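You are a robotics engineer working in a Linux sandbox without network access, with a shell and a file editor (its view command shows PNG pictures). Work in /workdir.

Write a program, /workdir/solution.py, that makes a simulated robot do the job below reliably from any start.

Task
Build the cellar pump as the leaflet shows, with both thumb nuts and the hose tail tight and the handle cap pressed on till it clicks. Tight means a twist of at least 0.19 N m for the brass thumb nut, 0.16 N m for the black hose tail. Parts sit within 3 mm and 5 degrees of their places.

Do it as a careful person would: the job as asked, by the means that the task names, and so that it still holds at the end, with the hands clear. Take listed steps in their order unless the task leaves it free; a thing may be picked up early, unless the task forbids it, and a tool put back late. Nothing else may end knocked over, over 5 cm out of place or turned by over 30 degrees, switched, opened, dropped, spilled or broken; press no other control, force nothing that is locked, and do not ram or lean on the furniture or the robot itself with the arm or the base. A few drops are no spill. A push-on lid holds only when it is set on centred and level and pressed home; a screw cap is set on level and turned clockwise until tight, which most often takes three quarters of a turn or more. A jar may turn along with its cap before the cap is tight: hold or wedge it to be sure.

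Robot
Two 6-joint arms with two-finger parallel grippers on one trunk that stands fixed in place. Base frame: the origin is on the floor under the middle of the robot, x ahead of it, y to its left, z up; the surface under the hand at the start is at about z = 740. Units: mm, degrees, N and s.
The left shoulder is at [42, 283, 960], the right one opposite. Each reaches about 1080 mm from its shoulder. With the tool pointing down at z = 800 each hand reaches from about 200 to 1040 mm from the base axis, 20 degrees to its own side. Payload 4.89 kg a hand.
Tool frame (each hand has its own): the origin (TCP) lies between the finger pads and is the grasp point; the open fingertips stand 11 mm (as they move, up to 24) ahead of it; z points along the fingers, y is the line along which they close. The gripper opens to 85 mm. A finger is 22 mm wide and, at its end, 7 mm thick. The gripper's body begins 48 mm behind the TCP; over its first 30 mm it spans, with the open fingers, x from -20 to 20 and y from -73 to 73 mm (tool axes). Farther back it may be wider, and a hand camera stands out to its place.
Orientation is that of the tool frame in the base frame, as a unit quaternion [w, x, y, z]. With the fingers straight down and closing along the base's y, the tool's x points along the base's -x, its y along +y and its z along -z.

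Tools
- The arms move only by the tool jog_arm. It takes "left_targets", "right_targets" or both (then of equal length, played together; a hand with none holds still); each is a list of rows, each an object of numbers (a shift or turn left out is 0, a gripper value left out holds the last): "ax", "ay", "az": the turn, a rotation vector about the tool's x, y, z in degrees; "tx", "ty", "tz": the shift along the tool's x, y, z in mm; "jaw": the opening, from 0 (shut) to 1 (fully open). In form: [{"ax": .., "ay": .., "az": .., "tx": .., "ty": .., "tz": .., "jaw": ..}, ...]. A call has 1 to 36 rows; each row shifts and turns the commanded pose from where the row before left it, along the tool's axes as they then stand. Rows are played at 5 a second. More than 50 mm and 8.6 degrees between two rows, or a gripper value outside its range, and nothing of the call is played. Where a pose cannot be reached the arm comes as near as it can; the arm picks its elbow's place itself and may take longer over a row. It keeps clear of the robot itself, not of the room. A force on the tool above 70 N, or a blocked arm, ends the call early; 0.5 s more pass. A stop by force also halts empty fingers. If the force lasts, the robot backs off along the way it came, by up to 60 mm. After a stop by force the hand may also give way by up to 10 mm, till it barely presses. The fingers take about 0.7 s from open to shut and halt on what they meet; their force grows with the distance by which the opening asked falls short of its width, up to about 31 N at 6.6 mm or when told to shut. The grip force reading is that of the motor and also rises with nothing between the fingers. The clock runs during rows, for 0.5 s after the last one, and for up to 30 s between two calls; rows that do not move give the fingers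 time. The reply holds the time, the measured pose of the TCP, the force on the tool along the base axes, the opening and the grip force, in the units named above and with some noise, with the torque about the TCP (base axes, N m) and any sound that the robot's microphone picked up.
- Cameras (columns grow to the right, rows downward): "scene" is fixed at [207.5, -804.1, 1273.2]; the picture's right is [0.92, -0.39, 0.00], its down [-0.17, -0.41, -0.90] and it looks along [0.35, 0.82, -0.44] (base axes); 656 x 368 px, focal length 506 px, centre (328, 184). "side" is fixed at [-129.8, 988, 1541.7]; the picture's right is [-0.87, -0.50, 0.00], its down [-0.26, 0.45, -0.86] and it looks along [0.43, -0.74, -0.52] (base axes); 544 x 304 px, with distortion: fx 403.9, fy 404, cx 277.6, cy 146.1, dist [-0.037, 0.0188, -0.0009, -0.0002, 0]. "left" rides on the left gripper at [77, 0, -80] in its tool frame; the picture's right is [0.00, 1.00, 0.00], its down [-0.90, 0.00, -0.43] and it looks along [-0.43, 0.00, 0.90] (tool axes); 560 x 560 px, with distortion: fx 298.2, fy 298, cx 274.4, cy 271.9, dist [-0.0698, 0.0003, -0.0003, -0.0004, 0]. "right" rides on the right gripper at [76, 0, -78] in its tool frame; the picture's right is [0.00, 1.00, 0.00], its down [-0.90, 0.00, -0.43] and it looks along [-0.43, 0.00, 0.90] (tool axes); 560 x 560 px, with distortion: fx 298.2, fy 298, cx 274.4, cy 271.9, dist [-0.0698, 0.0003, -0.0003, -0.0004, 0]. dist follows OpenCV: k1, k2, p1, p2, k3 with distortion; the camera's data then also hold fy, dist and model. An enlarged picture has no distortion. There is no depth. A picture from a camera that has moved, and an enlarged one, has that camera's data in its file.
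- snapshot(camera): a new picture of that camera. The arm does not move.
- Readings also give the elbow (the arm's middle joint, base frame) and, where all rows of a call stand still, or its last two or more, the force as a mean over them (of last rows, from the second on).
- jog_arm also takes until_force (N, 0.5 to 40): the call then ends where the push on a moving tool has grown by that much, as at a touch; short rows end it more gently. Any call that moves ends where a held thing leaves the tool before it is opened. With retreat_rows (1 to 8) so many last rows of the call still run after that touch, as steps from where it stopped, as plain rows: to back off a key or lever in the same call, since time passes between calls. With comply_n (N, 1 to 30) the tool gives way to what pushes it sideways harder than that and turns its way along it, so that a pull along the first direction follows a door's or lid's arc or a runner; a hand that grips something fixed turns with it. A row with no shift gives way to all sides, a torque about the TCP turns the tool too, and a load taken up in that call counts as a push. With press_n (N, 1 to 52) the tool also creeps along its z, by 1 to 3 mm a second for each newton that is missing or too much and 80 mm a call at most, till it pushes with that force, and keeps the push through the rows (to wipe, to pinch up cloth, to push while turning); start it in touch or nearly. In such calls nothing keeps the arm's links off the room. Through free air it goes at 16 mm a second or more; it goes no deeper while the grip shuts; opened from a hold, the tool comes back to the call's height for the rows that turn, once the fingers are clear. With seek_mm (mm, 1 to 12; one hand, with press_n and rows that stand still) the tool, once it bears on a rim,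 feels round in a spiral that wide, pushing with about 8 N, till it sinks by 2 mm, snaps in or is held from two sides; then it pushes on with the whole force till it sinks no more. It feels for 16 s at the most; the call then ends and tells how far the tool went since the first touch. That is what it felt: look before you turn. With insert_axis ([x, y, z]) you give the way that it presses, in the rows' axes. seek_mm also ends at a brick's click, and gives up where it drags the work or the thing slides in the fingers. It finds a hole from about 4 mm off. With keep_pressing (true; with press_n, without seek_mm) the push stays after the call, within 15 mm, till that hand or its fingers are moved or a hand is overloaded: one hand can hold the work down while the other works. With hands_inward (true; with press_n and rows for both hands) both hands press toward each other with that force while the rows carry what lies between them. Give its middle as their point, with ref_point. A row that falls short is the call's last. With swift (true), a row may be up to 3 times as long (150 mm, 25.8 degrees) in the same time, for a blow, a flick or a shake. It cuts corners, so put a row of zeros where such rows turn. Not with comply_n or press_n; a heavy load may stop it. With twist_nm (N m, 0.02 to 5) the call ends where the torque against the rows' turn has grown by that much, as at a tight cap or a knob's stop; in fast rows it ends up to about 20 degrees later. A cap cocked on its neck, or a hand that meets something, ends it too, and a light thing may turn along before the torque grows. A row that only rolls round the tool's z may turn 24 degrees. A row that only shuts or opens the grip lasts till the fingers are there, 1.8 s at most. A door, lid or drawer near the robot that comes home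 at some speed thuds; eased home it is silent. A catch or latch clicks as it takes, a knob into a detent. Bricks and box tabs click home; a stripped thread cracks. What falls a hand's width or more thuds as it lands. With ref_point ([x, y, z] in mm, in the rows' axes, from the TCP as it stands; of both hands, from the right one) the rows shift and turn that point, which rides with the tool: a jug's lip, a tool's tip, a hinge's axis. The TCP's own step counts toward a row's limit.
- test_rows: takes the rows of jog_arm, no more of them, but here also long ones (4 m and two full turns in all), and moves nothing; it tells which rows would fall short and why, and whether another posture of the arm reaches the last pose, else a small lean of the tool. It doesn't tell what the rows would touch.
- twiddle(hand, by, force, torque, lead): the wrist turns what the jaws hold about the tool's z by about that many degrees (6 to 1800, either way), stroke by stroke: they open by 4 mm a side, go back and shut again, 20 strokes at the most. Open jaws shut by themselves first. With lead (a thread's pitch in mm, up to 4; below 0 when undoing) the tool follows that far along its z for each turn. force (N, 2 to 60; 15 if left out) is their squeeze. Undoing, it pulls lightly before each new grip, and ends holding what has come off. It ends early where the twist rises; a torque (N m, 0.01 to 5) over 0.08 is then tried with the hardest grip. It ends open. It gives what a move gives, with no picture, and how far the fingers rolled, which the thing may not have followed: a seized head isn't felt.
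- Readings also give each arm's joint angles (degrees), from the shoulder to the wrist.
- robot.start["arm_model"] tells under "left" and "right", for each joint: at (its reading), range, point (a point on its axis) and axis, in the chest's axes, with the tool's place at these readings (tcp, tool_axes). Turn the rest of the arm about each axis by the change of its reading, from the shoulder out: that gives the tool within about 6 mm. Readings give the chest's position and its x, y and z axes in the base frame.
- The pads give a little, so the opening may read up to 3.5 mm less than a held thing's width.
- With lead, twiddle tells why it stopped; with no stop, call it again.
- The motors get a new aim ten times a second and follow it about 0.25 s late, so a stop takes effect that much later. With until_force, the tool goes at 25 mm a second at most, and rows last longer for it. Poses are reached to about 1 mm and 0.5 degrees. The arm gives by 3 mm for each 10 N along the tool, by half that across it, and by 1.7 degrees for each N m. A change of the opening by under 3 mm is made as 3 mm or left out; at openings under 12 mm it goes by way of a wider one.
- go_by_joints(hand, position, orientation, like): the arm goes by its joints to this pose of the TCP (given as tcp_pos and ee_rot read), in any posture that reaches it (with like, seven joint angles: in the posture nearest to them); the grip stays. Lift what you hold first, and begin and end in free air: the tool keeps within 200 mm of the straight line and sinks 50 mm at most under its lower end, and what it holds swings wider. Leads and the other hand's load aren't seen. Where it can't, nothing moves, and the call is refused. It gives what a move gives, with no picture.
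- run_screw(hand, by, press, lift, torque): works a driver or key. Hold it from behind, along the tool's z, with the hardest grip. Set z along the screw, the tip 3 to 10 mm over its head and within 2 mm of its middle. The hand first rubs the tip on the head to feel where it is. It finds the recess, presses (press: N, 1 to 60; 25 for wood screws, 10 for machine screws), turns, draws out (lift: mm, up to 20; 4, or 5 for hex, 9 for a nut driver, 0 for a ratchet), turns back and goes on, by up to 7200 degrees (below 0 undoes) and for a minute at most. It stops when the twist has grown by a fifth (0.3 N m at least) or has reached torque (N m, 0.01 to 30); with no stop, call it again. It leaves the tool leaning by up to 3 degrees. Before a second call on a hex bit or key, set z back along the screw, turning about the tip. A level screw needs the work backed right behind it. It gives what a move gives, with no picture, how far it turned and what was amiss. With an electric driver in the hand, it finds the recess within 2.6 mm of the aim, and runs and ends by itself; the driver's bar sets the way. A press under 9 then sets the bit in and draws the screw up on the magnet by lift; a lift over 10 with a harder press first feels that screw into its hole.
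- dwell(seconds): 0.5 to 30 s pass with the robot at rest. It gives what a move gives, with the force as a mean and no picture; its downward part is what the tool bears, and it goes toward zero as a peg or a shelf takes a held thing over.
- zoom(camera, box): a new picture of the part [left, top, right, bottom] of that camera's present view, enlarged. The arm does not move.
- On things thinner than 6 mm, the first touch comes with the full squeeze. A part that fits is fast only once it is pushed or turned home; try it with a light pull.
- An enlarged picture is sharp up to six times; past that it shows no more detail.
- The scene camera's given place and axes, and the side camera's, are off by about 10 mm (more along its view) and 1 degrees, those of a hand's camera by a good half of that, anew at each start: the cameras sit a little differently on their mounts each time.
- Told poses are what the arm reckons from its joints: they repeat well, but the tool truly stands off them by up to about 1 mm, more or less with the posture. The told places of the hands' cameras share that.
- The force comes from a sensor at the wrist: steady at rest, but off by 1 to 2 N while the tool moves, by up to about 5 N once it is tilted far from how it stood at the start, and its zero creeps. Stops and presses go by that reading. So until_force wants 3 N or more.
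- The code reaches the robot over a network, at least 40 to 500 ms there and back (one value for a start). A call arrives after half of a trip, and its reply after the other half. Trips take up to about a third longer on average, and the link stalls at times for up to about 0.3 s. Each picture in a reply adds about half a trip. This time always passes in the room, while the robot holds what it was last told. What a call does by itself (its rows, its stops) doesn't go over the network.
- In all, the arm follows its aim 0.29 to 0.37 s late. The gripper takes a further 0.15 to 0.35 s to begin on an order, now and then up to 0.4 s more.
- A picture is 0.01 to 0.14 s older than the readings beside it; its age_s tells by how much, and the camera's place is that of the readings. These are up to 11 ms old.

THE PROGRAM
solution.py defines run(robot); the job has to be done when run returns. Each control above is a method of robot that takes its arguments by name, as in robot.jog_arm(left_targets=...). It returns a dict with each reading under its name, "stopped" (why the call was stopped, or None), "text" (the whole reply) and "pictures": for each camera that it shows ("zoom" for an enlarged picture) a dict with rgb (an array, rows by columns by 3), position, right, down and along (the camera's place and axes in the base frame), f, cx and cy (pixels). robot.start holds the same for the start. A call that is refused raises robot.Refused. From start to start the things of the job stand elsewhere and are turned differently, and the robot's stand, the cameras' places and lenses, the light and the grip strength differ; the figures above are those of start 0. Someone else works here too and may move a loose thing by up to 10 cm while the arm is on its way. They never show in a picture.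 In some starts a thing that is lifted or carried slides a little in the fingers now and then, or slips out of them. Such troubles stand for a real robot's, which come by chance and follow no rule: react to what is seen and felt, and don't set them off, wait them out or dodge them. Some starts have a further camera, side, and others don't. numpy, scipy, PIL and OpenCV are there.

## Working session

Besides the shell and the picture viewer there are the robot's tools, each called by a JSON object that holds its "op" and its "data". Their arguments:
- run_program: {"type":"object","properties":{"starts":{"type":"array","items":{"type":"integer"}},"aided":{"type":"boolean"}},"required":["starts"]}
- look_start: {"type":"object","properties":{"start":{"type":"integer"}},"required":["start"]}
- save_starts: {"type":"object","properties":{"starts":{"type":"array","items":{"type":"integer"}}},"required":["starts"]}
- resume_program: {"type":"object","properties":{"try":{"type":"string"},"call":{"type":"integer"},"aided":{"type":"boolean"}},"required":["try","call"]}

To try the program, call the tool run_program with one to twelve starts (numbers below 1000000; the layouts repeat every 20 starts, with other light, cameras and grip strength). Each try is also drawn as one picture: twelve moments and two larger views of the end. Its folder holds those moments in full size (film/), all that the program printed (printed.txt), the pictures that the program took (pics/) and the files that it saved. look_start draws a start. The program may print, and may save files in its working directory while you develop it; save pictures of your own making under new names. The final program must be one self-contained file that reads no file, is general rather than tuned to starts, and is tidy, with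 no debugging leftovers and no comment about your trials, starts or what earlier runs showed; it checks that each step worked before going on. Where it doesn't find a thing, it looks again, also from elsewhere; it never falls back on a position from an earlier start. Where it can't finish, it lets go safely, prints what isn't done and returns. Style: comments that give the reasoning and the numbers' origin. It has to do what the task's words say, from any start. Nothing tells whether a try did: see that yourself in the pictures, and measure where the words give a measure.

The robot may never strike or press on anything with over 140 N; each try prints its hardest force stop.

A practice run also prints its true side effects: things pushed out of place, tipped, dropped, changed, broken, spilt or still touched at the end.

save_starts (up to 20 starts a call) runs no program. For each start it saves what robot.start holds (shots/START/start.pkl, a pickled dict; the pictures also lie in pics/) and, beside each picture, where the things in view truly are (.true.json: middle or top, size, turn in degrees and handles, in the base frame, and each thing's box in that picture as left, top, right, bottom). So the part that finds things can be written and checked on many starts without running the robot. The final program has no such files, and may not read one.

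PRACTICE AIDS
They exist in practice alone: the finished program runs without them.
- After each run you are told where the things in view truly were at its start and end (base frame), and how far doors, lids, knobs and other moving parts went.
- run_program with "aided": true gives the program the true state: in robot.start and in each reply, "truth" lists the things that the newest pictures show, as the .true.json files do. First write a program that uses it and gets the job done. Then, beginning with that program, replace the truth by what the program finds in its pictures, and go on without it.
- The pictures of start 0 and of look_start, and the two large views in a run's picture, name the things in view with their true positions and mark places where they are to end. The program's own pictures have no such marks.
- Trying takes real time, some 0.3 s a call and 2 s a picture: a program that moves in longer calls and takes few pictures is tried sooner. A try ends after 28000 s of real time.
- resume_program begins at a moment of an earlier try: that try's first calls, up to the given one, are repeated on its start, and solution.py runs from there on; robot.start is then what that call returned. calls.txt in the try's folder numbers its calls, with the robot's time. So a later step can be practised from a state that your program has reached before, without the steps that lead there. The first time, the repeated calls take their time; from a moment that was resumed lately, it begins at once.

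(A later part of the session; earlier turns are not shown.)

```bash
cd /workdir/dev; sed -n 1,230p p8_job.py
```

```text
# ------------------------------------------------------------------ picking up


class Picker(Finder):
    """Gets a piece into a hand, held along its axis."""

    def grips_along(self, piece):
        """The ways to take a piece from above: (merit, tool pose in its frame, its width there).
        The seal stays only in fingers that reach well below its flange."""
        return [(-1.5 * higher, tool_at(0, 0, piece.tip + higher + tip_depth(piece.width), yaw=spin), piece.width)
                for spin in piece.spins for higher in ((0, 1.2) if piece.part is SEAL else (0, 1.5, 3, 4.5))]

    def grips_across(self, piece):
        """The ways to take one that lies, by its lower end. The camera should be at that end, out of
        the other hand's way."""
        down = place(inv(piece.pose), piece.pose[:3, 3] - UP)
        return [(4 * share - abs(lean) / 5 + 3 * (yaw > 0) - 7 * rank,
                 shift(z=height) @ turn(z=heading(down) + roll) @ turn(y=90 + lean) @ turn(z=yaw)
                 @ shift(z=share * deepest - tip_depth(width)), width)
                for rank, (height, width, deepest) in enumerate(CROSS_GRIPS.get(piece.part, ()))
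                for lean in (0, -15, 15) for roll in (0, -15, 15) for share in (1, 0.7, 0.4) for yaw in (0, 180)]

    def mounting_pose(self, hand, piece, grasp):
        """The tool's pose that puts the piece on its seat, turned as suits the hand best, and its merit."""
        seat = self.foot @ piece.seat
        if norm(piece.seat[:2, 3]):
            spins = [self.broadside(piece) - posture(seat @ inv(grasp))[5]]
        else:
            spins = np.arange(0, 360, piece.part.period or 15)
        points = gripper_skin(round(min(85, piece.size + 8)))
        pump = [Placed(self.pump(), self.foot)]
        mouth = place(shift(z=piece.entry + HOVER) @ seat, piece.part.few * [1, 1, 0])
        best = -np.inf, None
        for spin in spins:
            goal = seat @ turn(z=spin) @ inv(grasp)
            merit = min(self.room(place(shift(z=3) @ goal, points), [piece]), 12) - abs(posture(goal)[5]) / 60
            if merit > best[0] and hand.reach(goal) is not None:
                merit -= 6 * hidden(pump, mouth, hand.eye(shift(z=piece.entry + HOVER) @ goal)).mean()
                best = best_of([best, (merit, goal)])
        return best

    def broadside(self, piece):
        """The tool's yaw that has both fingers beside the motor and the camera on the outside."""
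        return heading(self.foot[:3, :3] @ -piece.seat[:3, 3])

    def choose_grip(self, piece):
        """The hand, grip and width with the most room, of those that it can reach and see the piece
        from. None if there are none."""
        standing = angle(piece.pose[:3, 2], UP) < 50
        threaded = piece.twist and self.seated(piece, piece.pose, piece.play)
        choices = []
        for merit, grip, width in self.grips_along(piece) if standing else self.grips_across(piece):
            goal = piece.pose @ grip
            lean = angle(goal[:3, 2], -UP)
            if lean > 55 or threaded and abs(wrap(posture(goal)[5] - self.broadside(piece))) > 10:
                continue
            # The open fingers end higher up than those that have shut on it.
            room = min(self.room(place(goal, gripper_skin(round(width))), [piece], 6) + 1,
                       *(self.room(place(goal @ shift(z=-back), gripper_skin(piece.opened(width))), [piece], 7)
                         for back in (0, 25, 50)))
            for hand in self.hands:
                side = hand.sign * (goal[1, 3] - self.foot[1, 3])
                if room > 0.4 and side > -170:
                    choices.append((merit + 2 * room - abs(posture(goal)[5]) / 60 - lean / 10 + 3 * np.tanh(side / 100),
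                                    hand, grip, width))
        points, others = place(piece.pose, piece.part.few), self.others(piece)
        for merit, hand, grip, width in best_first(choices):
            if (all(hand.reach(T) is not None and hidden(others, points, hand.eye(T)).mean() < 0.35
                    for T in (piece.pose @ grip, self.approach(piece, grip)))
                    and (not standing or not piece.part.period or self.mounting_pose(hand, piece, inv(grip))[0] > 1)):
                log('  grip', hand.side, posture(piece.pose @ grip), 'merit', merit, 'of', len(choices))
                return hand, grip, width
        return None

    def approach(self, piece, grip):
        """The pose from which the fingers feel their way to a grip: 15 mm short of the piece, and
        above the ceiling."""
        goal = piece.pose @ grip
        short = 15 + tip_depth(0) - place(inv(grip), piece.part.skin)[:, 2].min()
        lowest = place(goal, gripper_skin(50))[:, 2].min()
        return goal @ shift(z=-max(35, short, (lowest - self.ceiling()) / goal[2, 2]))

    def close_on(self, hand, piece, at, grip, width, view):
        """From behind the grip: comes round the piece that was seen at this pose, looks again and shuts."""
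        goal = at @ grip
        back = (inv(goal) @ hand.tool)[2, 3]
        if hand.feel(6, (goal @ shift(z=back + 10), 5), (goal, 5)) and norm((inv(goal) @ hand.tool)[:3, 3]) > 3:
            raise Trouble(f'the fingers met something on their way to the {piece.name}')
        near = hand.look(place(at, piece.part.skin))
        support, seen = self.measure(piece, at, [near], 3.0, FREE)
        if support < FAINT or piece.part.apart(seen, at)[0] > 7:
            raise Trouble(f'the {piece.name} has moved')
        _, at = self.measure(piece, seen, [view, near], 1.5, FREE)
        if angle(at[:3, 2], UP) < 3:  # then it stands flat
            at = about(place(at, piece.part.middle), swing(at[:3, 2], UP)) @ at
        hand.settle(at @ grip, 1.0)
        hand.jaws(SEAL_SQUEEZE if piece.part is SEAL else 0)
        log('  closed', hand.gap, hand.squeeze, hand.force, hand.tool[:3, 3])
        if not hand.holds(width):
            raise Trouble(f'the fingers missed the {piece.name}')
        # The pads draw it into the middle between them.
        grasp = inv(hand.tool) @ at
        pinch = place(grasp @ grip, UP * (tip_depth(width) - 5))
        grasp = shift(y=-pinch[1]) @ about(pinch, swing(grasp[:3, 2], grasp[:3, 2] * [1, 0, 1])) @ grasp
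        if piece.part is SEAL:  # it narrows along the way they shut
            grasp = grasp @ turn(z=heading(inv(grasp)[:3, 1]) - 90)
        piece.hand, piece.grasp, piece.span = hand, grasp, hand.gap
        piece.rest, piece.fitted = None, False

    def bed(self, hand, piece, yaw, gather):
        """Both fingertips press the seal level in the casing's mouth, twice, crosswise. With
        `gather` they first close round its flange, which brings it to the middle."""
        for each in (yaw, yaw + 90):
            top = tool_at(*place(self.foot @ piece.seat, UP * (SEAL.height + tip_depth(44))), yaw=each)
            self.travel(hand, shift(z=35) @ top, 80 if gather else 44)
            if gather and each == yaw:
                hand.feel(6, (shift(z=tip_depth(55) - tip_depth(44) - 2.3) @ top, 4))
                hand.jaws(55)
                hand.jaws(75, shift(z=35) @ top)
            hand.jaws(44)
            hand.feel(8, (shift(z=15) @ top, 5), (shift(z=-2) @ top, 1.5))
            log('  bed', each, gather, hand.tool[2, 3] - top[2, 3], hand.force)
            hand.go(shift(z=35) @ top, speed=0.5)
        hand.jaws(70)

    def settled(self, piece, hands):
        """Whether a piece that no hand holds is on its seat. The soft seal may hang askew over it."""
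        for yaw, gather in ((-90, False), (-45, False), (-90, True), (-45, False)) if piece.part is SEAL else ():
            if self.check(piece, hands, LIKELY):
                return True
            hands = hands[:1]
            self.bed(hands[0], piece, yaw, gather)
        return self.check(piece, hands, LIKELY)

    def pick(self, piece):
        """Finds a piece, goes over it, finds it again from there, and shuts the fingers on it.
        One that turns out to be on its seat already is left there."""
        if piece.rest is None:
            self.look_round(piece)
        for _ in range(4):
            choice, middle = self.choose_grip(piece), place(piece.rest, piece.part.middle)
            if choice:
                hand, grip, width = choice
                self.travel(hand, self.approach(piece, grip), piece.opened(width))
            else:  # from afar it may have been mistaken
                hand = self.hands[int(middle[1] > self.foot[1, 3])]
                self.travel(hand, hand.camera_over(middle, 260), 85)
            sketch = Sketch(hand.look(piece.points(), 25), hand)
            mark, T = self.find(piece, [sketch], [middle], piece.last_seen is not None, [piece.rest])
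            if mark < LIKELY:
                piece.misses.append(middle)
                raise Trouble(f'the {piece.name} is not where it was')
            off, turned = piece.part.apart(T, piece.rest)
            piece.rest = piece.part.alike(T, piece.rest)
            if norm((T - self.foot @ piece.seat)[:2, 3]) < 14 and (piece.part is not CAP or self.clicked()):
                if self.settled(piece, [hand]):
                    return None
            if choice and off < 6 and turned < 8:
                return self.close_on(hand, piece, piece.rest, grip, width, sketch.view)
        raise Trouble(f'no grip on the {piece.name} was found')

    def hand_over(self, piece):
        """Passes a piece that is held across to the other hand, which takes it along its axis.
        The two tools meet in a V, high over the free front of the bench."""
        giver, taker = piece.hand, self.other(piece.hand)
        half = angle(-UP, piece.grasp[:3, 2]) / 2
        meeting = shift(self.foot[0, 3] - 120, self.foot[1, 3], self.foot[2, 3] + 200)
        meeting[:3, :3] = Rotation.align_vectors([place(turn(x=way * giver.sign * half), UP) for way in (-1, 1)],
                                                 [-UP, piece.grasp[:3, 2]])[0].as_matrix()
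        self.travel(giver, meeting)
        self.measure_held(piece, [giver.look(piece.points())])
        own = [Placed(fingers(round(giver.gap)) + WRIST, giver.tool)]
        choices = []
        for merit, grip, width in self.grips_along(piece):
            goal = piece.pose @ grip
            room = distance(own, place(goal, gripper_skin(piece.opened(width)))).min()
            if room > 1 and taker.reach(goal) is not None:
                # With its pads across the giver's, the taker sets right what those left open.
                across = abs(goal[:3, 0] @ giver.tool[:3, 1])
                choices.append((merit + 2 * min(room, 7) + 3 * across - abs(posture(goal)[5]) / 60, grip))
        if not choices:
            raise Trouble(f'the {piece.name} cannot be handed over')
        _, grip = best_of(choices)
        log('  hand over', posture(giver.tool), posture(piece.pose @ grip), max(c[0] for c in choices))
        ready = piece.pose @ grip @ shift(z=piece.tip - piece.part.height - 20)
        self.move(taker, ready @ shift(z=-70), piece.opened(piece.width))
        taker.go(ready, speed=0.5)
        view = taker.look(piece.points())
        support, at = self.measure(piece, piece.pose, [view], 3.0, FREE)
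        if support < FAINT:
            raise Trouble(f'the other hand does not see the {piece.name}')
        self.close_on(taker, piece, at, grip, piece.width, view)
        giver.jaws(giver.gap + 20)
        taker.go(taker.aim @ shift(z=-60), speed=0.5)
        giver.go(giver.aim @ shift(z=-80), speed=0.5)

    def along(self, piece):
        """Whether a piece is held along its axis, and not across."""
        return angle(piece.grasp[:3, 2], -UP) < 45

    def put_down(self, piece):
        """Sets what a hand holds on the nearest free part of the board, to take it anew."""
        hand = piece.hand
        upright = swing(piece.pose[:3, 2], UP) if self.along(piece) else swing(hand.tool[:3, 2], -UP)
        tool = upright @ shift(*-hand.tool[:3, 3]) @ hand.tool
        points = np.vstack([gripper_skin(piece.opened(hand.gap)), place(piece.grasp, piece.shape.skin)])
        spots = [place(self.foot, (-hand.sign * x, y, 0)) for x in range(120, 281, 40) for y in range(-60, 141, 40)]
        goals = [shift(*spot + UP * (12 - place(tool, points)[:, 2].min())) @ tool for spot in spots]
        goal = max(goals, key=lambda T: self.room(place(T, points[::3]) * [1, 1, 0] + UP * (self.foot[2, 3] + 25)))
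        self.travel(hand, shift(z=self.ceiling() - self.foot[2, 3] - 12) @ goal)
        hand.feel(5, (goal, 5), (shift(z=-25) @ goal, 2))
        piece.release()
        hand.jaws(piece.opened(hand.gap), shift(z=100) @ hand.aim)


# ------------------------------------------------------------------ the job

# A piece comes to a halt this many mm over where it enters, as it may have slid down in the fingers.
HOVER = 14
ATTEMPTS = 6


class Job(Picker):
    """Builds the pump, step by step."""

    def align(self, piece, hands):
        """Brings the piece just over where it enters; gives the tool's pose when it is home."""
        hand = piece.hand
        for _ in range(4):
            views, offset = self.survey(hands, piece)
```

```bash
cd /workdir/dev; sed -n 231,430p p8_job.py; cat harness.py build.py
```

```text
            self.measure_held(piece, views, offset)
            held, seat = offset @ piece.pose, self.foot @ piece.seat
            if angle(piece.grasp[:3, 2], -UP) > 20:
                raise Trouble(f'the {piece.name} has swung in the fingers')
            if piece.guide:  # that has some play of its own
                mouth = piece.seat[:3, 3] - piece.guide.seat[:3, 3]
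                mouth[2] = min(mouth[2] + piece.entry, piece.guide.part.height)
                seat[:2, 3] = place(piece.guide.rest, mouth)[:2]
            goal = piece.part.alike(seat, held)
            home = inv(offset) @ goal @ inv(piece.grasp)
            off, turned = norm((goal - held)[:2, 3]), piece.part.apart(goal, held)[1]
            log('  off', (goal - held)[:3, 3], turned, 'grasp', piece.grasp[:3, 3], piece.grasp[:3, 2])
            if off < 3 and turned < 3:
                hand.settle(shift(z=piece.entry + 5) @ home, 0.45)
                return home
            hand.go(shift(z=piece.entry + HOVER) @ home, speed=0.3)
        raise Trouble(f'the {piece.name} does not hold still in the fingers')

    def lower(self, piece, home, seek):
        """Lowers the piece till it bears; tells whether that was at the height where it should."""
        hand, low, high = piece.hand, piece.bears - 4, max(piece.bears + 2, piece.play)
        if piece.part is SEAL:
            # A knock on the fingertips makes it spring out of them. So they stop 2 mm over the
            # casing's rim, which its flange is to lie on, and it drops the rest of the way.
            over = piece.bears + 2 - (piece.grasp[2, 3] - tip_depth(hand.gap))
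            touched = hand.feel(4, (shift(z=over + 6) @ home, 4), (shift(z=over) @ home, 1.5))
            log('  lowered', touched, over, hand.tool[:3, 3] - home[:3, 3], hand.force, hand.gap)
            return not touched or hand.tool[2, 3] - home[2, 3] < over + 2
        touched = hand.feel(6, (shift(z=low) @ home, 2))
        for force in (9, 12):
            left = hand.tool[2, 3] - home[2, 3]
            log('  lowered', touched, hand.tool[:3, 3] - home[:3, 3], hand.force, hand.torque)
            if not touched or left < high:
                break
            if left < piece.entry - 2:
                # It has entered and sticks: the hand yields to the push from the side and tries harder.
                yielded = shift(*hand.force[:2] * GIVE[:2]) @ hand.aim
                touched = hand.feel(force, (shift(z=home[2, 3] + low - yielded[2, 3]) @ yielded, 2))
            elif seek:
                hand.jog([STILL] * 5, press_n=9, seek_mm=4)
                touched, seek = hand.feel(force, (shift(z=home[2, 3] + low - hand.aim[2, 3]) @ hand.aim, 2)), False
        return touched and -2 < hand.tool[2, 3] - home[2, 3] < high

    def insert(self, piece, careful):
        """Puts a piece on the pump as far as it slides. The other hand's camera helps with the thin
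        shaft, whose lean the hand's own cannot tell, and wherever a try has failed."""
        hand = piece.hand
        _, home = self.mounting_pose(hand, piece, piece.grasp)
        if home is None:
            raise Trouble(f'the {piece.name} is held so that it cannot be put on')
        self.travel(hand, shift(z=piece.entry + HOVER) @ home)
        hands = [hand]
        for attempt in range(3):
            if len(hands) < 2 and (careful or attempt or piece.part is SHAFT):
                hands = self.watch(hand, place(piece.pose, piece.shape.few * [1, 1, 0.3]))
            home = self.align(piece, hands)
            if self.lower(piece, home, seek=attempt > 0):
                return hands
            # The height was wrong, or the piece has slid in the fingers or out of them: the picture tells.
            views, offset = self.survey(hands, piece)
            if self.sits(piece, views, SURE) is not None:
                return hands
            self.measure_held(piece, views, offset)
            held = offset @ piece.pose
            if self.seated(piece, held, piece.bears):
                return hands
            hand.go(shift(z=(self.foot @ piece.seat - held)[2, 3] + piece.entry + HOVER) @ hand.aim, speed=0.2)
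        raise Trouble(f'the {piece.name} does not go on')

    def press(self, piece):
        """Presses the cap on, harder each time, till it clicks. The fingertips bear on its dome."""
        for force in (15, 28, 40, 52, None):
            if self.clicked():
                return
            if force:
                piece.hand.jog([STILL] * 6, press_n=force)
                log('  pressed', force, piece.hand.tool[:3, 3], piece.hand.force)
        raise Trouble(f'the {piece.name} does not click')

    def put_on(self, piece, careful):
        """Puts a piece that is in a hand on the pump, lets go of it and checks it."""
        hands = [piece.hand]
        if not self.seated(piece, piece.pose, max(piece.bears, piece.play)):
            if not self.along(piece):
                self.hand_over(piece)
            for hand in self.hands:
                hand.clicked = False
            hands = self.insert(piece, careful)
        if piece.part is CAP:
            self.press(piece)
        hand = piece.hand
        piece.release()
        hand.jaws(piece.size + 10, shift(z=piece.part.height - piece.tip + 25) @ hand.aim)
        if not self.settled(piece, hands):
            raise Trouble(f'the {piece.name} is not on its seat')

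    def follow_thread(self, screwing):
        """Looks where a piece is on its thread, and tells the screwing hand."""
        piece = screwing.piece
        views, offset = self.survey([screwing.hand], piece)
        T = self.sits(piece, views, LIKELY)
        if T is None:
            piece.lose()
            raise Trouble(f'the {piece.name} is not on its thread')
        piece.rest = T
        screwing.place((inv(offset) @ T)[:3, 3], (T - self.foot @ piece.seat)[2, 3])

    def screw_on(self, piece, tight):
        """Screws a piece down till the pictures show its thread nearly ended, and tightens it if asked."""
        nearest = sorted(self.hands, key=lambda hand: norm((hand.tool - piece.rest)[:3, 3]))
        able = [each for each in (Screwing(hand, piece, self.broadside(piece)) for hand in nearest) if each.in_reach()]
        if not able:
            raise Trouble(f'no hand can turn the {piece.name}')
        screwing, vain = able[0], 0
        self.travel(screwing.hand, screwing.above(), screwing.width + 10)
        self.follow_thread(screwing)
        screwing.come_down()
        while screwing.strokes_left() > 0:
            strokes, before = min(12, screwing.strokes_left()), screwing.left
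            screwing.spin(strokes)
            self.follow_thread(screwing)
            log('  run down', strokes, 'sunk', before - screwing.left, 'left', screwing.left)
            if before - screwing.left < 0.3 * strokes * screwing.lead:
                vain += 1
                if screwing.left < 1.5:  # it bears already
                    break
                if vain == 3:
                    raise Trouble(f'the thread does not take the {piece.name}')
        if tight:
            screwing.tighten()
        screwing.let_go()
        self.follow_thread(screwing)
        if tight and not self.seated(piece, piece.rest):
            raise Trouble(f'the {piece.name} has jammed above its seat')

    def fit_piece(self, piece, careful):
        """Takes a piece and puts it on, unless it is there already, and screws it on if it has a thread."""
        if not piece.fitted and not piece.hand:
            self.pick(piece)
        if piece.hand:
            self.put_on(piece, careful)
        # The motor rocks on the soft seal, so no nut is tightened till both are down.
        last = all(other.fitted for other in self.pieces if other.part is piece.part)
        if piece.twist:
            self.screw_on(piece, last)
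        piece.done = last

    def recover(self, piece, anew):
        """After a trouble: draws the empty hands back, and gives up a piece that has left the
        fingers or is guided by the pump. One that is held across, or with `anew` any, is set down."""
        if piece.pose is not None and not piece.fitted and (
                not piece.hand or not piece.hand.holds(piece.span)
                or self.seated(piece, piece.pose, max(piece.entry - 5, piece.bears))):
            piece.lose()
        for hand in self.hands:
            if hand is not piece.hand and hand.tool[2, 3] < self.foot[2, 3] + 260:
                hand.jaws(max(hand.gap, piece.wrench[1]) + 8, hand.aim @ shift(z=-70))
        if piece.hand and (anew or not self.along(piece)):
            self.put_down(piece)

    def step(self, piece):
        """One step of the leaflet, taken up again after each trouble."""
        for attempt in range(ATTEMPTS):
            try:
                return self.fit_piece(piece, attempt > 0 and piece.hand is not None)
            except (Trouble, self.robot.Refused) as trouble:
                print(f'With the {piece.name}: {trouble}.')
                self.recover(piece, attempt % 2 == 1)
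        raise Trouble(f'the {piece.name} failed {ATTEMPTS} times')

    def build(self):
        self.find_foot()
        for hand in self.hands:
            self.calibrate(hand)
        for piece in self.steps:
            self.step(piece)
            checkpoint(self, self.steps.index(piece))

    def leave(self):
        """Sets down what a hand may still hold, and takes both hands away from the pump."""
        for hand in self.hands if self.foot is not None else ():
            try:
                if self.held(hand):
                    self.put_down(self.held(hand))
                self.park(hand)
            except (Trouble, self.robot.Refused) as trouble:
                print(f'The {hand.side} hand stays where it is: {trouble}.')


def run(robot):
    job = Job(robot)
    try:
        job.build()
        print('The pump is built.')
    except (Trouble, robot.Refused) as trouble:
        print(f'Stopped, as {trouble}. Not done:', ', '.join(piece.name for piece in job.pieces if not piece.done))
    job.leave()


# ==== DEV HARNESS (not part of the final program)
import pickle as _pk, os as _os, time as _time
np.set_printoptions(precision=2, suppress=True, linewidth=170)
def _pack(r):
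    r=dict(r); r['pictures']={k:{**p,'rgb':cv2.imencode('.png',np.ascontiguousarray(p['rgb']),[cv2.IMWRITE_PNG_COMPRESSION,1])[1]} for k,p in r.get('pictures',{}).items()}; return r
def _unpack(r):
    r=dict(r); r['pictures']={k:{**p,'rgb':cv2.imdecode(p['rgb'],1)} for k,p in r.get('pictures',{}).items()}; return r
def _tape(path,most=10**9):
    out=[]
    with open(path,'rb') as f:
        while len(out)<most:
            try: out.append(_pk.load(f))
            except EOFError: break
    return out
class _End(BaseException): pass
class _Rec:
    def __init__(s, robot, replay=None, upto=0, state=None):
        s.robot=robot; s.n=0; s.t=0; s.upto=upto; s.tape=_tape(replay) if replay and upto else None; s.state=state
        s.Refused=robot.Refused if robot else type('Refused',(Exception,),{})
        s.start=_unpack(_tape(replay,1)[0][2]) if replay else robot.start
        s.f=open('tape.pkl','wb') if robot else None; s.last=s.start; s.log('start',{},s.start)
        if state:
            s.n=state['n']
            for _ in range(s.n): s.log('skip',{},{})
    def log(s,name,kw,r):
        if s.f: _pk.dump((name,kw,_pack(r)),s.f); s.f.flush()
    def __getattr__(s,name):
        def call(**kw):
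            s.n+=1
            if s.tape and s.n<=s.upto:
                if s.n>=len(s.tape): raise _End('end of tape')
                n2,kw2,r=s.tape[s.n]; r=_unpack(r); kw=kw2
                if n2!=name: raise _End(f'replay diverged at {s.n}: {name} vs {n2}')
                if 'refused' in r: raise s.Refused(r['refused'])
            elif s.robot is None: raise _End('end of replay')
            else:
                try: r=getattr(s.robot,name)(**kw)
                except s.Refused as e:
                    s.log(name,kw,{'refused':str(e)}); log(name,'REFUSED',e); raise
            if name=='zoom' and s.f and _JOB:
                with open('states.pkl','ab') as f: _pk.dump(_state(_JOB),f)
            s.log(name,kw,r); s.last=r; s.t=r.get('t',s.t)
            extra=[l for l in r['text'].split('\n') if not l.startswith(('t:','left','right','chest','taken','truth')) and 'of its own' not in l and 'changed by as much as was asked' not in l]
            if extra: log('       ~',name,' | '.join(extra)[:400])
            return r
        return call
_R=None
_print=print
_LOG=None
def log(*a):
    global _LOG
    if _R and _R.tape and _R.robot and _R.n<_R.upto: return
    if _R and _R.robot and not _LOG: _LOG=open('log.txt','w')
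    _print(f'#{_R.n} {_R.t:.0f}s' if _R else '',*[round(float(x),2) if isinstance(x,(float,np.floating)) else x for x in a],flush=True,file=_LOG)
def print(*a):
    log('PRINT',*a)
    if _LOG: _print(*a,flush=True)
def _plain(o): return {k:v for k,v in vars(o).items() if k in KEEP}
KEEP=('tool','aim','joints','gap','squeeze','force','torque','correction','clicked','grasp','rest','span','last_seen','misses','fitted','done','foot')
def _state(job,label=None): return dict(n=_R.n,label=label,job=_plain(job),hands=[_plain(h) for h in job.hands],pieces=[(_plain(p),job.hands.index(p.hand) if p.hand else None) for p in job.pieces])
_JOB=None; _init=Bench.__init__
def _init2(s,robot):
    global _JOB; _init(s,robot); _JOB=s
Bench.__init__=_init2
def checkpoint(job,label):
    st=_state(job,label)
    if _R.robot: _pk.dump(st,open(f'ck_{label}.pkl','wb'))
    log('#### checkpoint',label,'cpu',_time.process_time(),'real',round(_time.time()-_T0))
def restore(job):
    st=_R.state
    if not st: return None
    vars(job).update(st['job'])
    for p,(d,k) in zip(job.pieces,st['pieces']): vars(p).update(d); p.hand=None if k is None else job.hands[k]
    for h,d in zip(job.hands,st['hands']): vars(h).update(d)
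    return st['label']
_run=run; _T0=_time.time()
def run(robot):
    global _R
    _R=_Rec(robot,REPLAY,UPTO,_pk.load(open(STATE,'rb')) if STATE else None); t0=_time.process_time()
    try: _run(_R)
    finally: print('sim',round(_R.t),'cpu',round(_time.process_time()-t0),'calls',_R.n)
"""build.py : dev solution.py with the harness; build.py resume RUN LABEL : from a checkpoint; build.py replay RUN UPTO [CKRUN LABEL]; build.py final : the clean program"""
import sys,glob,re,os,pickle
def source(extra=True):
    fs=['/workdir/dev/head.py']+sorted(glob.glob('/workdir/dev/p[0-9]*.py'))+(sorted(glob.glob('/workdir/dev/y_*.py')) if extra else [])
    return '\n\n\n'.join(open(f).read().strip('\n') for f in fs)+'\n'
def rundir(r): return sorted(glob.glob(f'/workdir/runs/{r}*'),key=len)[0]
def dev(a):
    tape=state=None; upto=0
    if a: tape=rundir(a[1])+'/tape.pkl'
    if a and a[0]=='resume': state=rundir(a[1])+f'/ck_{a[2]}.pkl'
    if a and a[0]=='replay':
        upto=int(a[2])
        if len(a)>3: state=rundir(a[3])+f'/ck_{a[4]}.pkl'
    if state and a[0]=='resume': print('resume at',os.path.basename(rundir(a[1])),'call',pickle.load(open(state,'rb'))['n'])
    return source()+f'\nREPLAY,UPTO,STATE={tape!r},{upto},{state!r}\n'+open('/workdir/dev/harness.py').read()
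if __name__=='__main__':
    a=sys.argv[1:]
    if a==['final']:
        s=source(False); s=re.sub(r'^ *(log|checkpoint)\(.*\n','',s,flags=re.M)
    else: s=dev(a)
    compile(s,'solution.py','exec'); open('/workdir/solution.py','w').write(s); print(len(s.split('\n')),'lines')
```

```bash
cd /workdir/dev; cat devlib.py mock.py t_lost.py t_nut.py lg.sh; ls ../runs; ls old; du -sh ../runs
```

```text
# dev only: load the program's parts and helpers for drawing
import pickle,sys,glob,time
sys.path.insert(0,'/workdir/dev')
from mont import mont
for f in ['/workdir/dev/head.py']+sorted(glob.glob('/workdir/dev/p[0-9]*.py')): exec(compile(open(f).read(),f,'exec'))
np.set_printoptions(precision=2,suppress=True,linewidth=170)
def load(f): return pickle.load(open(f,'rb'))
def draw(v,items,gamma=0.7,screens=()):
    a=(255*(v.rgb[:,:,::-1]/255.)**gamma).astype(np.uint8)
    for k,(solids,T) in enumerate(items):
        p,t=v.seen_edges(solids,T,max(.4,6/v.scale(T[:3,3])),screens)
        for u in v.pixels(place(T,p)): cv2.circle(a,(int(round(u[0]*4)),int(round(u[1]*4))),3,[(255,0,255),(0,255,0),(0,0,255)][k%3],-1,cv2.LINE_AA,2)
    return a
def tape(run):
    out=[]
    with open(sorted(glob.glob(f'/workdir/runs/{run}*/tape.pkl'),key=len)[0],'rb') as f:
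        while True:
            try: out.append(pickle.load(f))
            except EOFError: return out
def pic(t,n):
    p=dict(list(t[n][2]['pictures'].values())[0]); p['rgb']=cv2.imdecode(p['rgb'],1); return p
def bgr(t,n,g=0.75):
    a=(255*(pic(t,n)['rgb'][:,:,::-1]/255.)**g).astype(np.uint8); cv2.putText(a,str(n),(5,25),0,.8,(0,0,255),2); return a
def toolof(r,side):
    w,*v=r[side+'_ee_rot']; T=shift(*r[side+'_tcp_pos']); T[:3,:3]=Rotation.from_quat([*v,w]).as_matrix(); return T
def offline(args,hook=None):
    """replay a tape offline with the current code: offline(['replay','008','100'])"""
    import build
    g={'__name__':'sol'}; exec(compile(build.dev(args),'sol','exec'),g)
    if hook: hook(g)
    try: g['run'](None)
    except g['_End'] as e: print('END',e)
    return g
def jobat(run,label):
    """the job as it stood at a checkpoint"""
    t=tape(run); st=load(glob.glob(f'/workdir/runs/{run}*/ck_{label}.pkl')[0])
    class R: pass
    r=R(); r.start=dict(t[0][2]); r.start['pictures']={k:{**p,'rgb':cv2.imdecode(p['rgb'],1)} for k,p in r.start['pictures'].items()}
    job=Job(r); vars(job).update(st['job'])
    for p,(d,k) in zip(job.pieces,st['pieces']): vars(p).update(d); p.hand=None if k is None else job.hands[k]
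    for h,d in zip(job.hands,st['hands']): vars(h).update(d)
    return job,t
def log(*a): print(*a)
def checkpoint(*a): pass
NAMES={'strainer ring':'slotted strainer ring','casing':'yellow pump casing','shaft':'white ceramic shaft','impeller':'red impeller','sealing ring':'blue sealing ring','motor':'pump motor','thumb nut':'brass thumb nut','valve poppet':'green valve poppet','hose tail':'black hose tail','handle cap':'yellow handle cap'}
def things(r):
    t=r['truth']; return t['things'] if isinstance(t,dict) else t
def robot_of(t):
    class R: pass
    r=R(); r.start=dict(t[0][2]); r.start['pictures']={c:{**p,'rgb':cv2.imdecode(p['rgb'],1)} for c,p in r.start['pictures'].items()}; return r
def states(run):
    out={}
    with open(sorted(glob.glob(f'/workdir/runs/{run}*/states.pkl'),key=len)[0],'rb') as f:
        while True:
            try: s=pickle.load(f); out[s['n']]=s
            except EOFError: return out
class Case:
    """a run's tape with the job's state at each picture"""
    def __init__(s,run): s.t=tape(run); s.st=states(run); s.job=Job(robot_of(s.t))
    def at(s,n):
        import copy
        st=copy.deepcopy(s.st[n]); job=s.job; vars(job).update(st['job'])
        for p,(d,k) in zip(job.pieces,st['pieces']): vars(p).update(d); p.hand=None if k is None else job.hands[k]
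        for h,d in zip(job.hands,st['hands']): vars(h).update(d)
        hand=job.hands[s.t[n][1]['camera']=='left']
        return job,hand,View(pic(s.t,n),hand.correction)
"""dev only: runs the program on a kinematic stand-in with perfect vision; checks planning, clearances and time. mock.py layouts [v] [drop=NAME] [move=NAME]"""
exec(open('/workdir/dev/devlib.py').read())
import json
V='v' in sys.argv[2:]
OPT=dict(a.split('=') for a in sys.argv[2:] if '=' in a)
def log(*a):
    if V and not str(a[0]).strip().startswith(('measure','survey','calib')): print(f'{R.t:.0f}',*[round(float(x),2) if isinstance(x,(float,np.floating)) else x for x in a])
class Robot:
    class Refused(Exception): pass
    def __init__(s,k):
        s.rng=np.random.default_rng(k+int(OPT.get('seed',0))*100); s.start=load(f'/workdir/shots/{k}/start.pkl'); s.t=0; s.calls=0; s.warn={}
        th=[]
        for f in glob.glob(f'/workdir/shots/{k}/pics/*.true.json'):
            x=json.load(open(f)); x=x['things'] if isinstance(x,dict) else x
            th+=[t for t in x if not any(t['name']==u['name'] and t['centre']==u['centre'] for u in th)]
        f=[t for t in th if t['name']=='pump foot'][0]
        s.w=Finder(s); s.w.foot=shift(*f['centre'][:2],752)@turn(z=f['yaw'])
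        for p in s.w.pieces:
            t=[t for t in th if t['name']==NAMES[p.name]][0]; th.remove(t); c=np.array(t['centre'])
            loc=place(inv(s.w.foot),c); out=s.w.foot[:3,:3]@unit((loc-np.clip(loc,[-310,-80,-99],[310,160,99]))+1e-6)
            if t['tilt']>50:
                for _ in range(50):
                    T=shift(*c)@turn(z=-95 if p.part is POPPET else s.rng.uniform(0,360))@turn(y=t['tilt'])@shift(*-p.part.middle)
                    if s.w.room(place(T,p.part.skin))>-1.5: break
            else: T=shift(*c)@turn(*t['tilt']*unit(np.cross(UP,out)))@turn(z=t['yaw'])@shift(0,23.5*(p.part is CASING),-t['size'][2]/2)
            p.rest=T
        s.h={h.side:h for h in s.w.hands}; s.events=dict(OPT); s.carried=0
    def note(s,what,v):
        if v<s.warn.get(what,(99,))[0]: s.warn[what]=(round(float(v),1),round(s.t))
    def reply(s,stopped=None,text=''):
        r={'stopped':stopped,'text':text,'heard':text[7:],'t':s.t,'pictures':{}}
        for n,h in s.h.items():
            q=Rotation.from_matrix(h.tool[:3,:3]).as_quat()
            r.update({f'{n}_tcp_pos':h.tool[:3,3].copy(),f'{n}_ee_rot':[q[3],*q[:3]],f'{n}_joint angles':h.joints,f'{n}_ft_force':[0,0,0],f'{n}_ft_torque':[0,0,0.3*bool(s.w.held(h) and s.w.held(h).twist and s.on_axis(s.w.held(h)) is not None and s.on_axis(s.w.held(h))<1e-3 and getattr(s,'bound',None) is s.w.held(h))],f'{n}_finger_gap':h.gap,f'{n}_gripper_force':20*bool(s.w.held(h))})
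        return r
    def on_axis(s,p): 
        for q in s.w.pieces:
            d=(p.pose-s.w.foot@q.seat)[:3,3]
            if q.part is p.part and norm(d[:2])<2: return d[2]
    def jaw(s,h,g):
        p=s.w.held(h)
        if p and g>h.gap+1:
            p.rest=p.pose; p.hand=None; z=s.on_axis(p)
            if z is not None and not p.twist and p.part is not CAP and z<12: p.rest=shift(z=-z)@p.rest
            p=None
        if g<h.gap and not p:
            best=(g,None)
            for q in s.w.pieces:
                pts=place(inv(h.tool),q.points()); tip=tip_depth(30)
                pts=pts[(abs(pts[:,0])<11)&(pts[:,2]<tip)&(pts[:,2]>tip-38)&(abs(pts[:,1])<h.gap/2)]
                if len(pts) and np.ptp(pts[:,1])>best[0]: best=(np.ptp(pts[:,1]),q)
            w,q=best
            if q: q.grasp=inv(h.tool)@q.pose; q.hand=h; g=g if q.part is SEAL else w
        elif p: g=h.gap
        h.gap=g
    def fall(s,p,at):
        for _ in range(200):
            spot=at+np.r_[s.rng.normal(0,40,2),0]
            poses=[T for T in s.w.resting(p.part,spot,True) if abs(T[2,2])<0.4] if OPT.get('lie') else s.w.resting(p.part,spot,False)[:1]
            T=poses[s.rng.integers(len(poses))]; p.hand=None; p.rest=None
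            if s.w.room(place(T,p.part.skin))>-1.5: break
        p.rest=T
    def jog_arm(s,left_targets=(),right_targets=(),swift=False,until_force=None,twist_nm=None,press_n=None,seek_mm=None):
        s.calls+=1; s.t+=0.65; n=max(len(left_targets),len(right_targets)); assert 1<=n<=36,n
        for i in range(n):
            s.t+=0.2
            for side,rows in (('left',left_targets),('right',right_targets)):
                if not rows: continue
                h=s.h[side]; row=rows[i]; st=np.array([row.get(k,0.) for k in ROW_KEYS]); m=3 if swift else 1
                if norm(st[:3])>50*m or norm(st[3:])>(24 if norm(st[:5])<1e-6 and not swift else 8.6*m)+1e-6: raise s.Refused(f'row too long {st}')
                if until_force: s.t+=max(0,norm(st[:3])/25-0.2)
                if list(row)==['jaw']: s.t+=0.6
                T=h.tool@shift(*st[:3])@turn(*st[3:]); q=h.solve(T,h.joints); assert q is not None
                h.joints=q; p=s.w.held(h); z0=p and s.on_axis(p); old=h.tool; h.tool=T
                if p and p.twist and z0 is not None and z0<p.bears+.01 and abs(st[5])>1:
                    z=max(0,z0-st[5]*p.pitch/360); P=old@p.grasp; p.grasp=inv(T)@shift(z=z-z0)@P
                    if z==0 and twist_nm: s.bound=p; return s.reply('the torque grew')
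                elif p and until_force and s.on_axis(p) is not None and s.on_axis(p)<p.bears:
                    h.tool=shift(z=p.bears-s.on_axis(p))@T; return s.reply('force')
                elif p and until_force and s.w.room(p.points())<-0.5 and s.on_axis(p) is None: return s.reply('force')
                if press_n and p and p.part is CAP and press_n>20: h.tool=shift(z=-s.on_axis(p))@T; return s.reply(None,'heard: snap')
                if until_force and h.gap==0 and T[2,3]<752+ON_BUSH: h.tool=shift(z=752+ON_BUSH-T[2,3])@T; return s.reply('force')
                if 'jaw' in row: assert 0<=row['jaw']<=1; s.jaw(h,85*row['jaw'])
                p=s.w.held(h)
                if p and p.name.endswith(s.events.get('drop','-')) and norm(st[:2])>20:
                    del s.events['drop']; s.fall(p,p.pose[:3,3]); h.gap=0 if p.part is not SEAL else h.gap; return s.reply('left the tool')
                if norm(st)>0 and h.gap>0 or p:
                    g=place(h.tool,gripper_skin(round(h.gap))[::2]); near=[q for q in s.w.pieces if norm(place(q.pose,q.part.middle)-h.tool[:3,3])<70 and abs(place(inv(h.tool),place(q.pose,q.part.middle))[1])<8]
                    s.note('grip'+('F' if norm(st[:3])>12 else ''),s.w.room(g,near))
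                    if p and norm(st[:2])>8 and p.points()[:,2].min()>790: s.note('load',s.w.room(p.points()))
                    o=s.w.other(h); s.note('hands',distance(fingers(round(o.gap))+WRIST,place(inv(o.tool),g)).min())
                    s.note('bones/10',norm(h.bones(h.joints)[:20,None]-o.bones(o.joints)[:20],axis=2).min()/10)
        return s.reply()
    def zoom(s,camera,box):
        s.t+=0.4; h=s.h[camera]; C=h.tool@h.mount; assert 0<=box[0]<box[2]<=560 and 0<=box[1]<box[3]<=560,box
        return {'pictures':{'zoom':dict(rgb=np.zeros((56,56,3),np.uint8),position=C[:3,3],right=C[:3,0],down=C[:3,1],along=C[:3,2],f=20,cx=28,cy=28)}}
def truths(solids):
    out=[p.pose for p in R.w.pieces if p.part.solids is solids or (p.part is SEAL and solids is SQUEEZED_SEAL.solids)]
    return out or [R.w.foot]
def fit(solids,T,views,reach,trust,screens=(),axes=None):
    R.t+=0.12; P=min(truths(solids),key=lambda P:norm((P-T)[:3,3]))
    ok=norm((P-T)[:3,3])<15 and angle(P[:3,2],T[:3,2])<30
    return (shift(*R.rng.normal(0,.1,3))@P if ok else T),[0.7 if ok else 0.1]*len(views)
def search(part,sketches,spots,poses,free=None):
    spots=np.array(spots)
    if len(spots): poses(spots[0])
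    taken=[p.rest for p in JOB.standing()]
    return [P for P in truths(part.solids) if len(spots) and norm((spots-place(P,part.middle))[:,:2],axis=1).min()<35 and (len(sketches)==1 or all(norm((P-Q)[:3,3])>3 for Q in taken))]
class Sketch:
    def __init__(s,view,hand): s.view=view
    def slide(s,part,T,reach): return 1,T
    def coloured(s,*a): return np.array([1.])
    def area(s,c,p,r): return 70*(norm(p-place(R.w.foot,ARROW))<10)
_J=Job
class Job(_J):
    def __init__(s,r):
        global JOB; JOB=s; _J.__init__(s,r); s.times=[]
    def step(s,p):
        if p.name.endswith(R.events.get('move','-')) and p.rest is not None:
            del R.events['move']; q=R.w.pieces[s.pieces.index(p)]; R.fall(q,q.rest[:3,3]+[30,30,0])
        t=R.t; _J.step(s,p); s.times.append(round(R.t-t))
for k in map(int,sys.argv[1].split(',')):
    R=Robot(k); t0=time.process_time(); print('== layout',k); run(R)
    print('   t',round(R.t),JOB.times,'calls',R.calls,'cpu',round(time.process_time()-t0),R.warn,[float(round(R.on_axis(p),1)) if R.on_axis(p) is not None else None for p in R.w.pieces],flush=True)
exec(open('/workdir/dev/devlib.py').read())
_log=log
def log(*a):
    if 'measure' not in a[0]: _log(*a)
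c=Case('021_start26')
def sks(ns):
    sk=[]
    for n in ns:
        job,hand,v=c.at(n); sk.append(Sketch(v,hand))
    return sk
first=sks((41,42,43,44)); job,_,_=c.at(47); job.laid_out={p:p.points() for p in job.standing()}; job.first_look=first
sk=sks((141,142,143,144)); m=job.steps[5]
job.overview=lambda *a:sk
t0=time.time(); job.look_round(m); print(time.time()-t0, place(m.rest,MOTOR.middle),heading(m.rest[:3,0]))
ims=[]
for s,b in zip(sk,first):
    f=s.news(b,[job.laid_out[m]]); ims.append((f.smooth[...,::-1]*255*(0.35+0.65*f.open[...,None])).astype(np.uint8))
mont(ims,4,size=400)
exec(open('/workdir/dev/devlib.py').read())
t=tape(sys.argv[1]); a,b=int(sys.argv[2]),int(sys.argv[3]); prev=None; line=''
for n in range(a,min(b,len(t))):
    name,kw,r=t[n]
    if 'truth' not in r or name=='zoom': continue
    th=things(r); side='left' if 'left_targets' in kw or kw.get('hand')=='left' else 'right'
    tool=toolof(r,side); nuts=[x for x in th if 'nut' in x['name']]
    x=min(nuts,key=lambda x:norm(np.array(x['centre'])-tool[:3,3])); f=[x['yaw'] for x in th if x['name'] in('pump motor',)]
    y=x['yaw']-f[0]; d=0 if prev is None else wrap(prev-y); prev=y
    rows=len(kw.get(side+'_targets',[])); tq=r[side+'_ft_torque'][2]
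    if rows==4: line+=f' {100*tq:.0f}'+(f'({d:.0f})' if d else '')
    else:
        if line: print('     ',line); line=''
        if rows!=7: print(n,'rows',rows,kw.get('twist_nm',''),'tq',tq,'gap',r[side+'_finger_gap'],'moved',d,x['centre'],f)
#!/bin/bash
# lg.sh RUN [from [to]] [m] : the log without the many fits of the searches
awk -v a=${2:-0} -v b=${3:-99999} -v m=${4:-0} '{n=substr($1,2)+0} n<a||n>b{next} /   foot \[/{next} /    measure/{k++; buf=buf $0 "\n"; last=$0; next} /  find /{k=0;buf=""} {if(k>0){ if(k<=4||m) printf "%s",buf; else print last " (+" k-1 ")"}; k=0; buf=""; print}' $(ls -d /workdir/runs/$1* | awk "{print length, \$0}" | sort -n | head -1 | cut -d" " -f2)/log.txt | sed 's/np.float64//g; s/  */ /g' | cut -c1-220
002_start0
003_start0
004_start0
005_start4
006_start4
007_start4
008_start4
009_start4
010_start4
011_start4
012_start4
013_start4
014_start4
015_start0
015_start10
015_start11
015_start12
015_start13
015_start16
015_start19
015_start2
015_start3
015_start5
016_start0
016_start10
016_start19
016_start3
017_start0
017_start10
017_start19
017_start3
018_start1
018_start11
018_start13
018_start16
018_start19
018_start2
018_start3
018_start5
019_start1
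019_start11
019_start16
019_start2
020_start1
020_start13
020_start16
020_start3
021_start24
021_start26
021_start27
021_start28
head.py
p1_geom.py
p3_vision.py
p6_job_v1.py
v2
v3
v4
v5
v6
y_nuts.py
y_seal_cycles.py
2.1G	../runs
```

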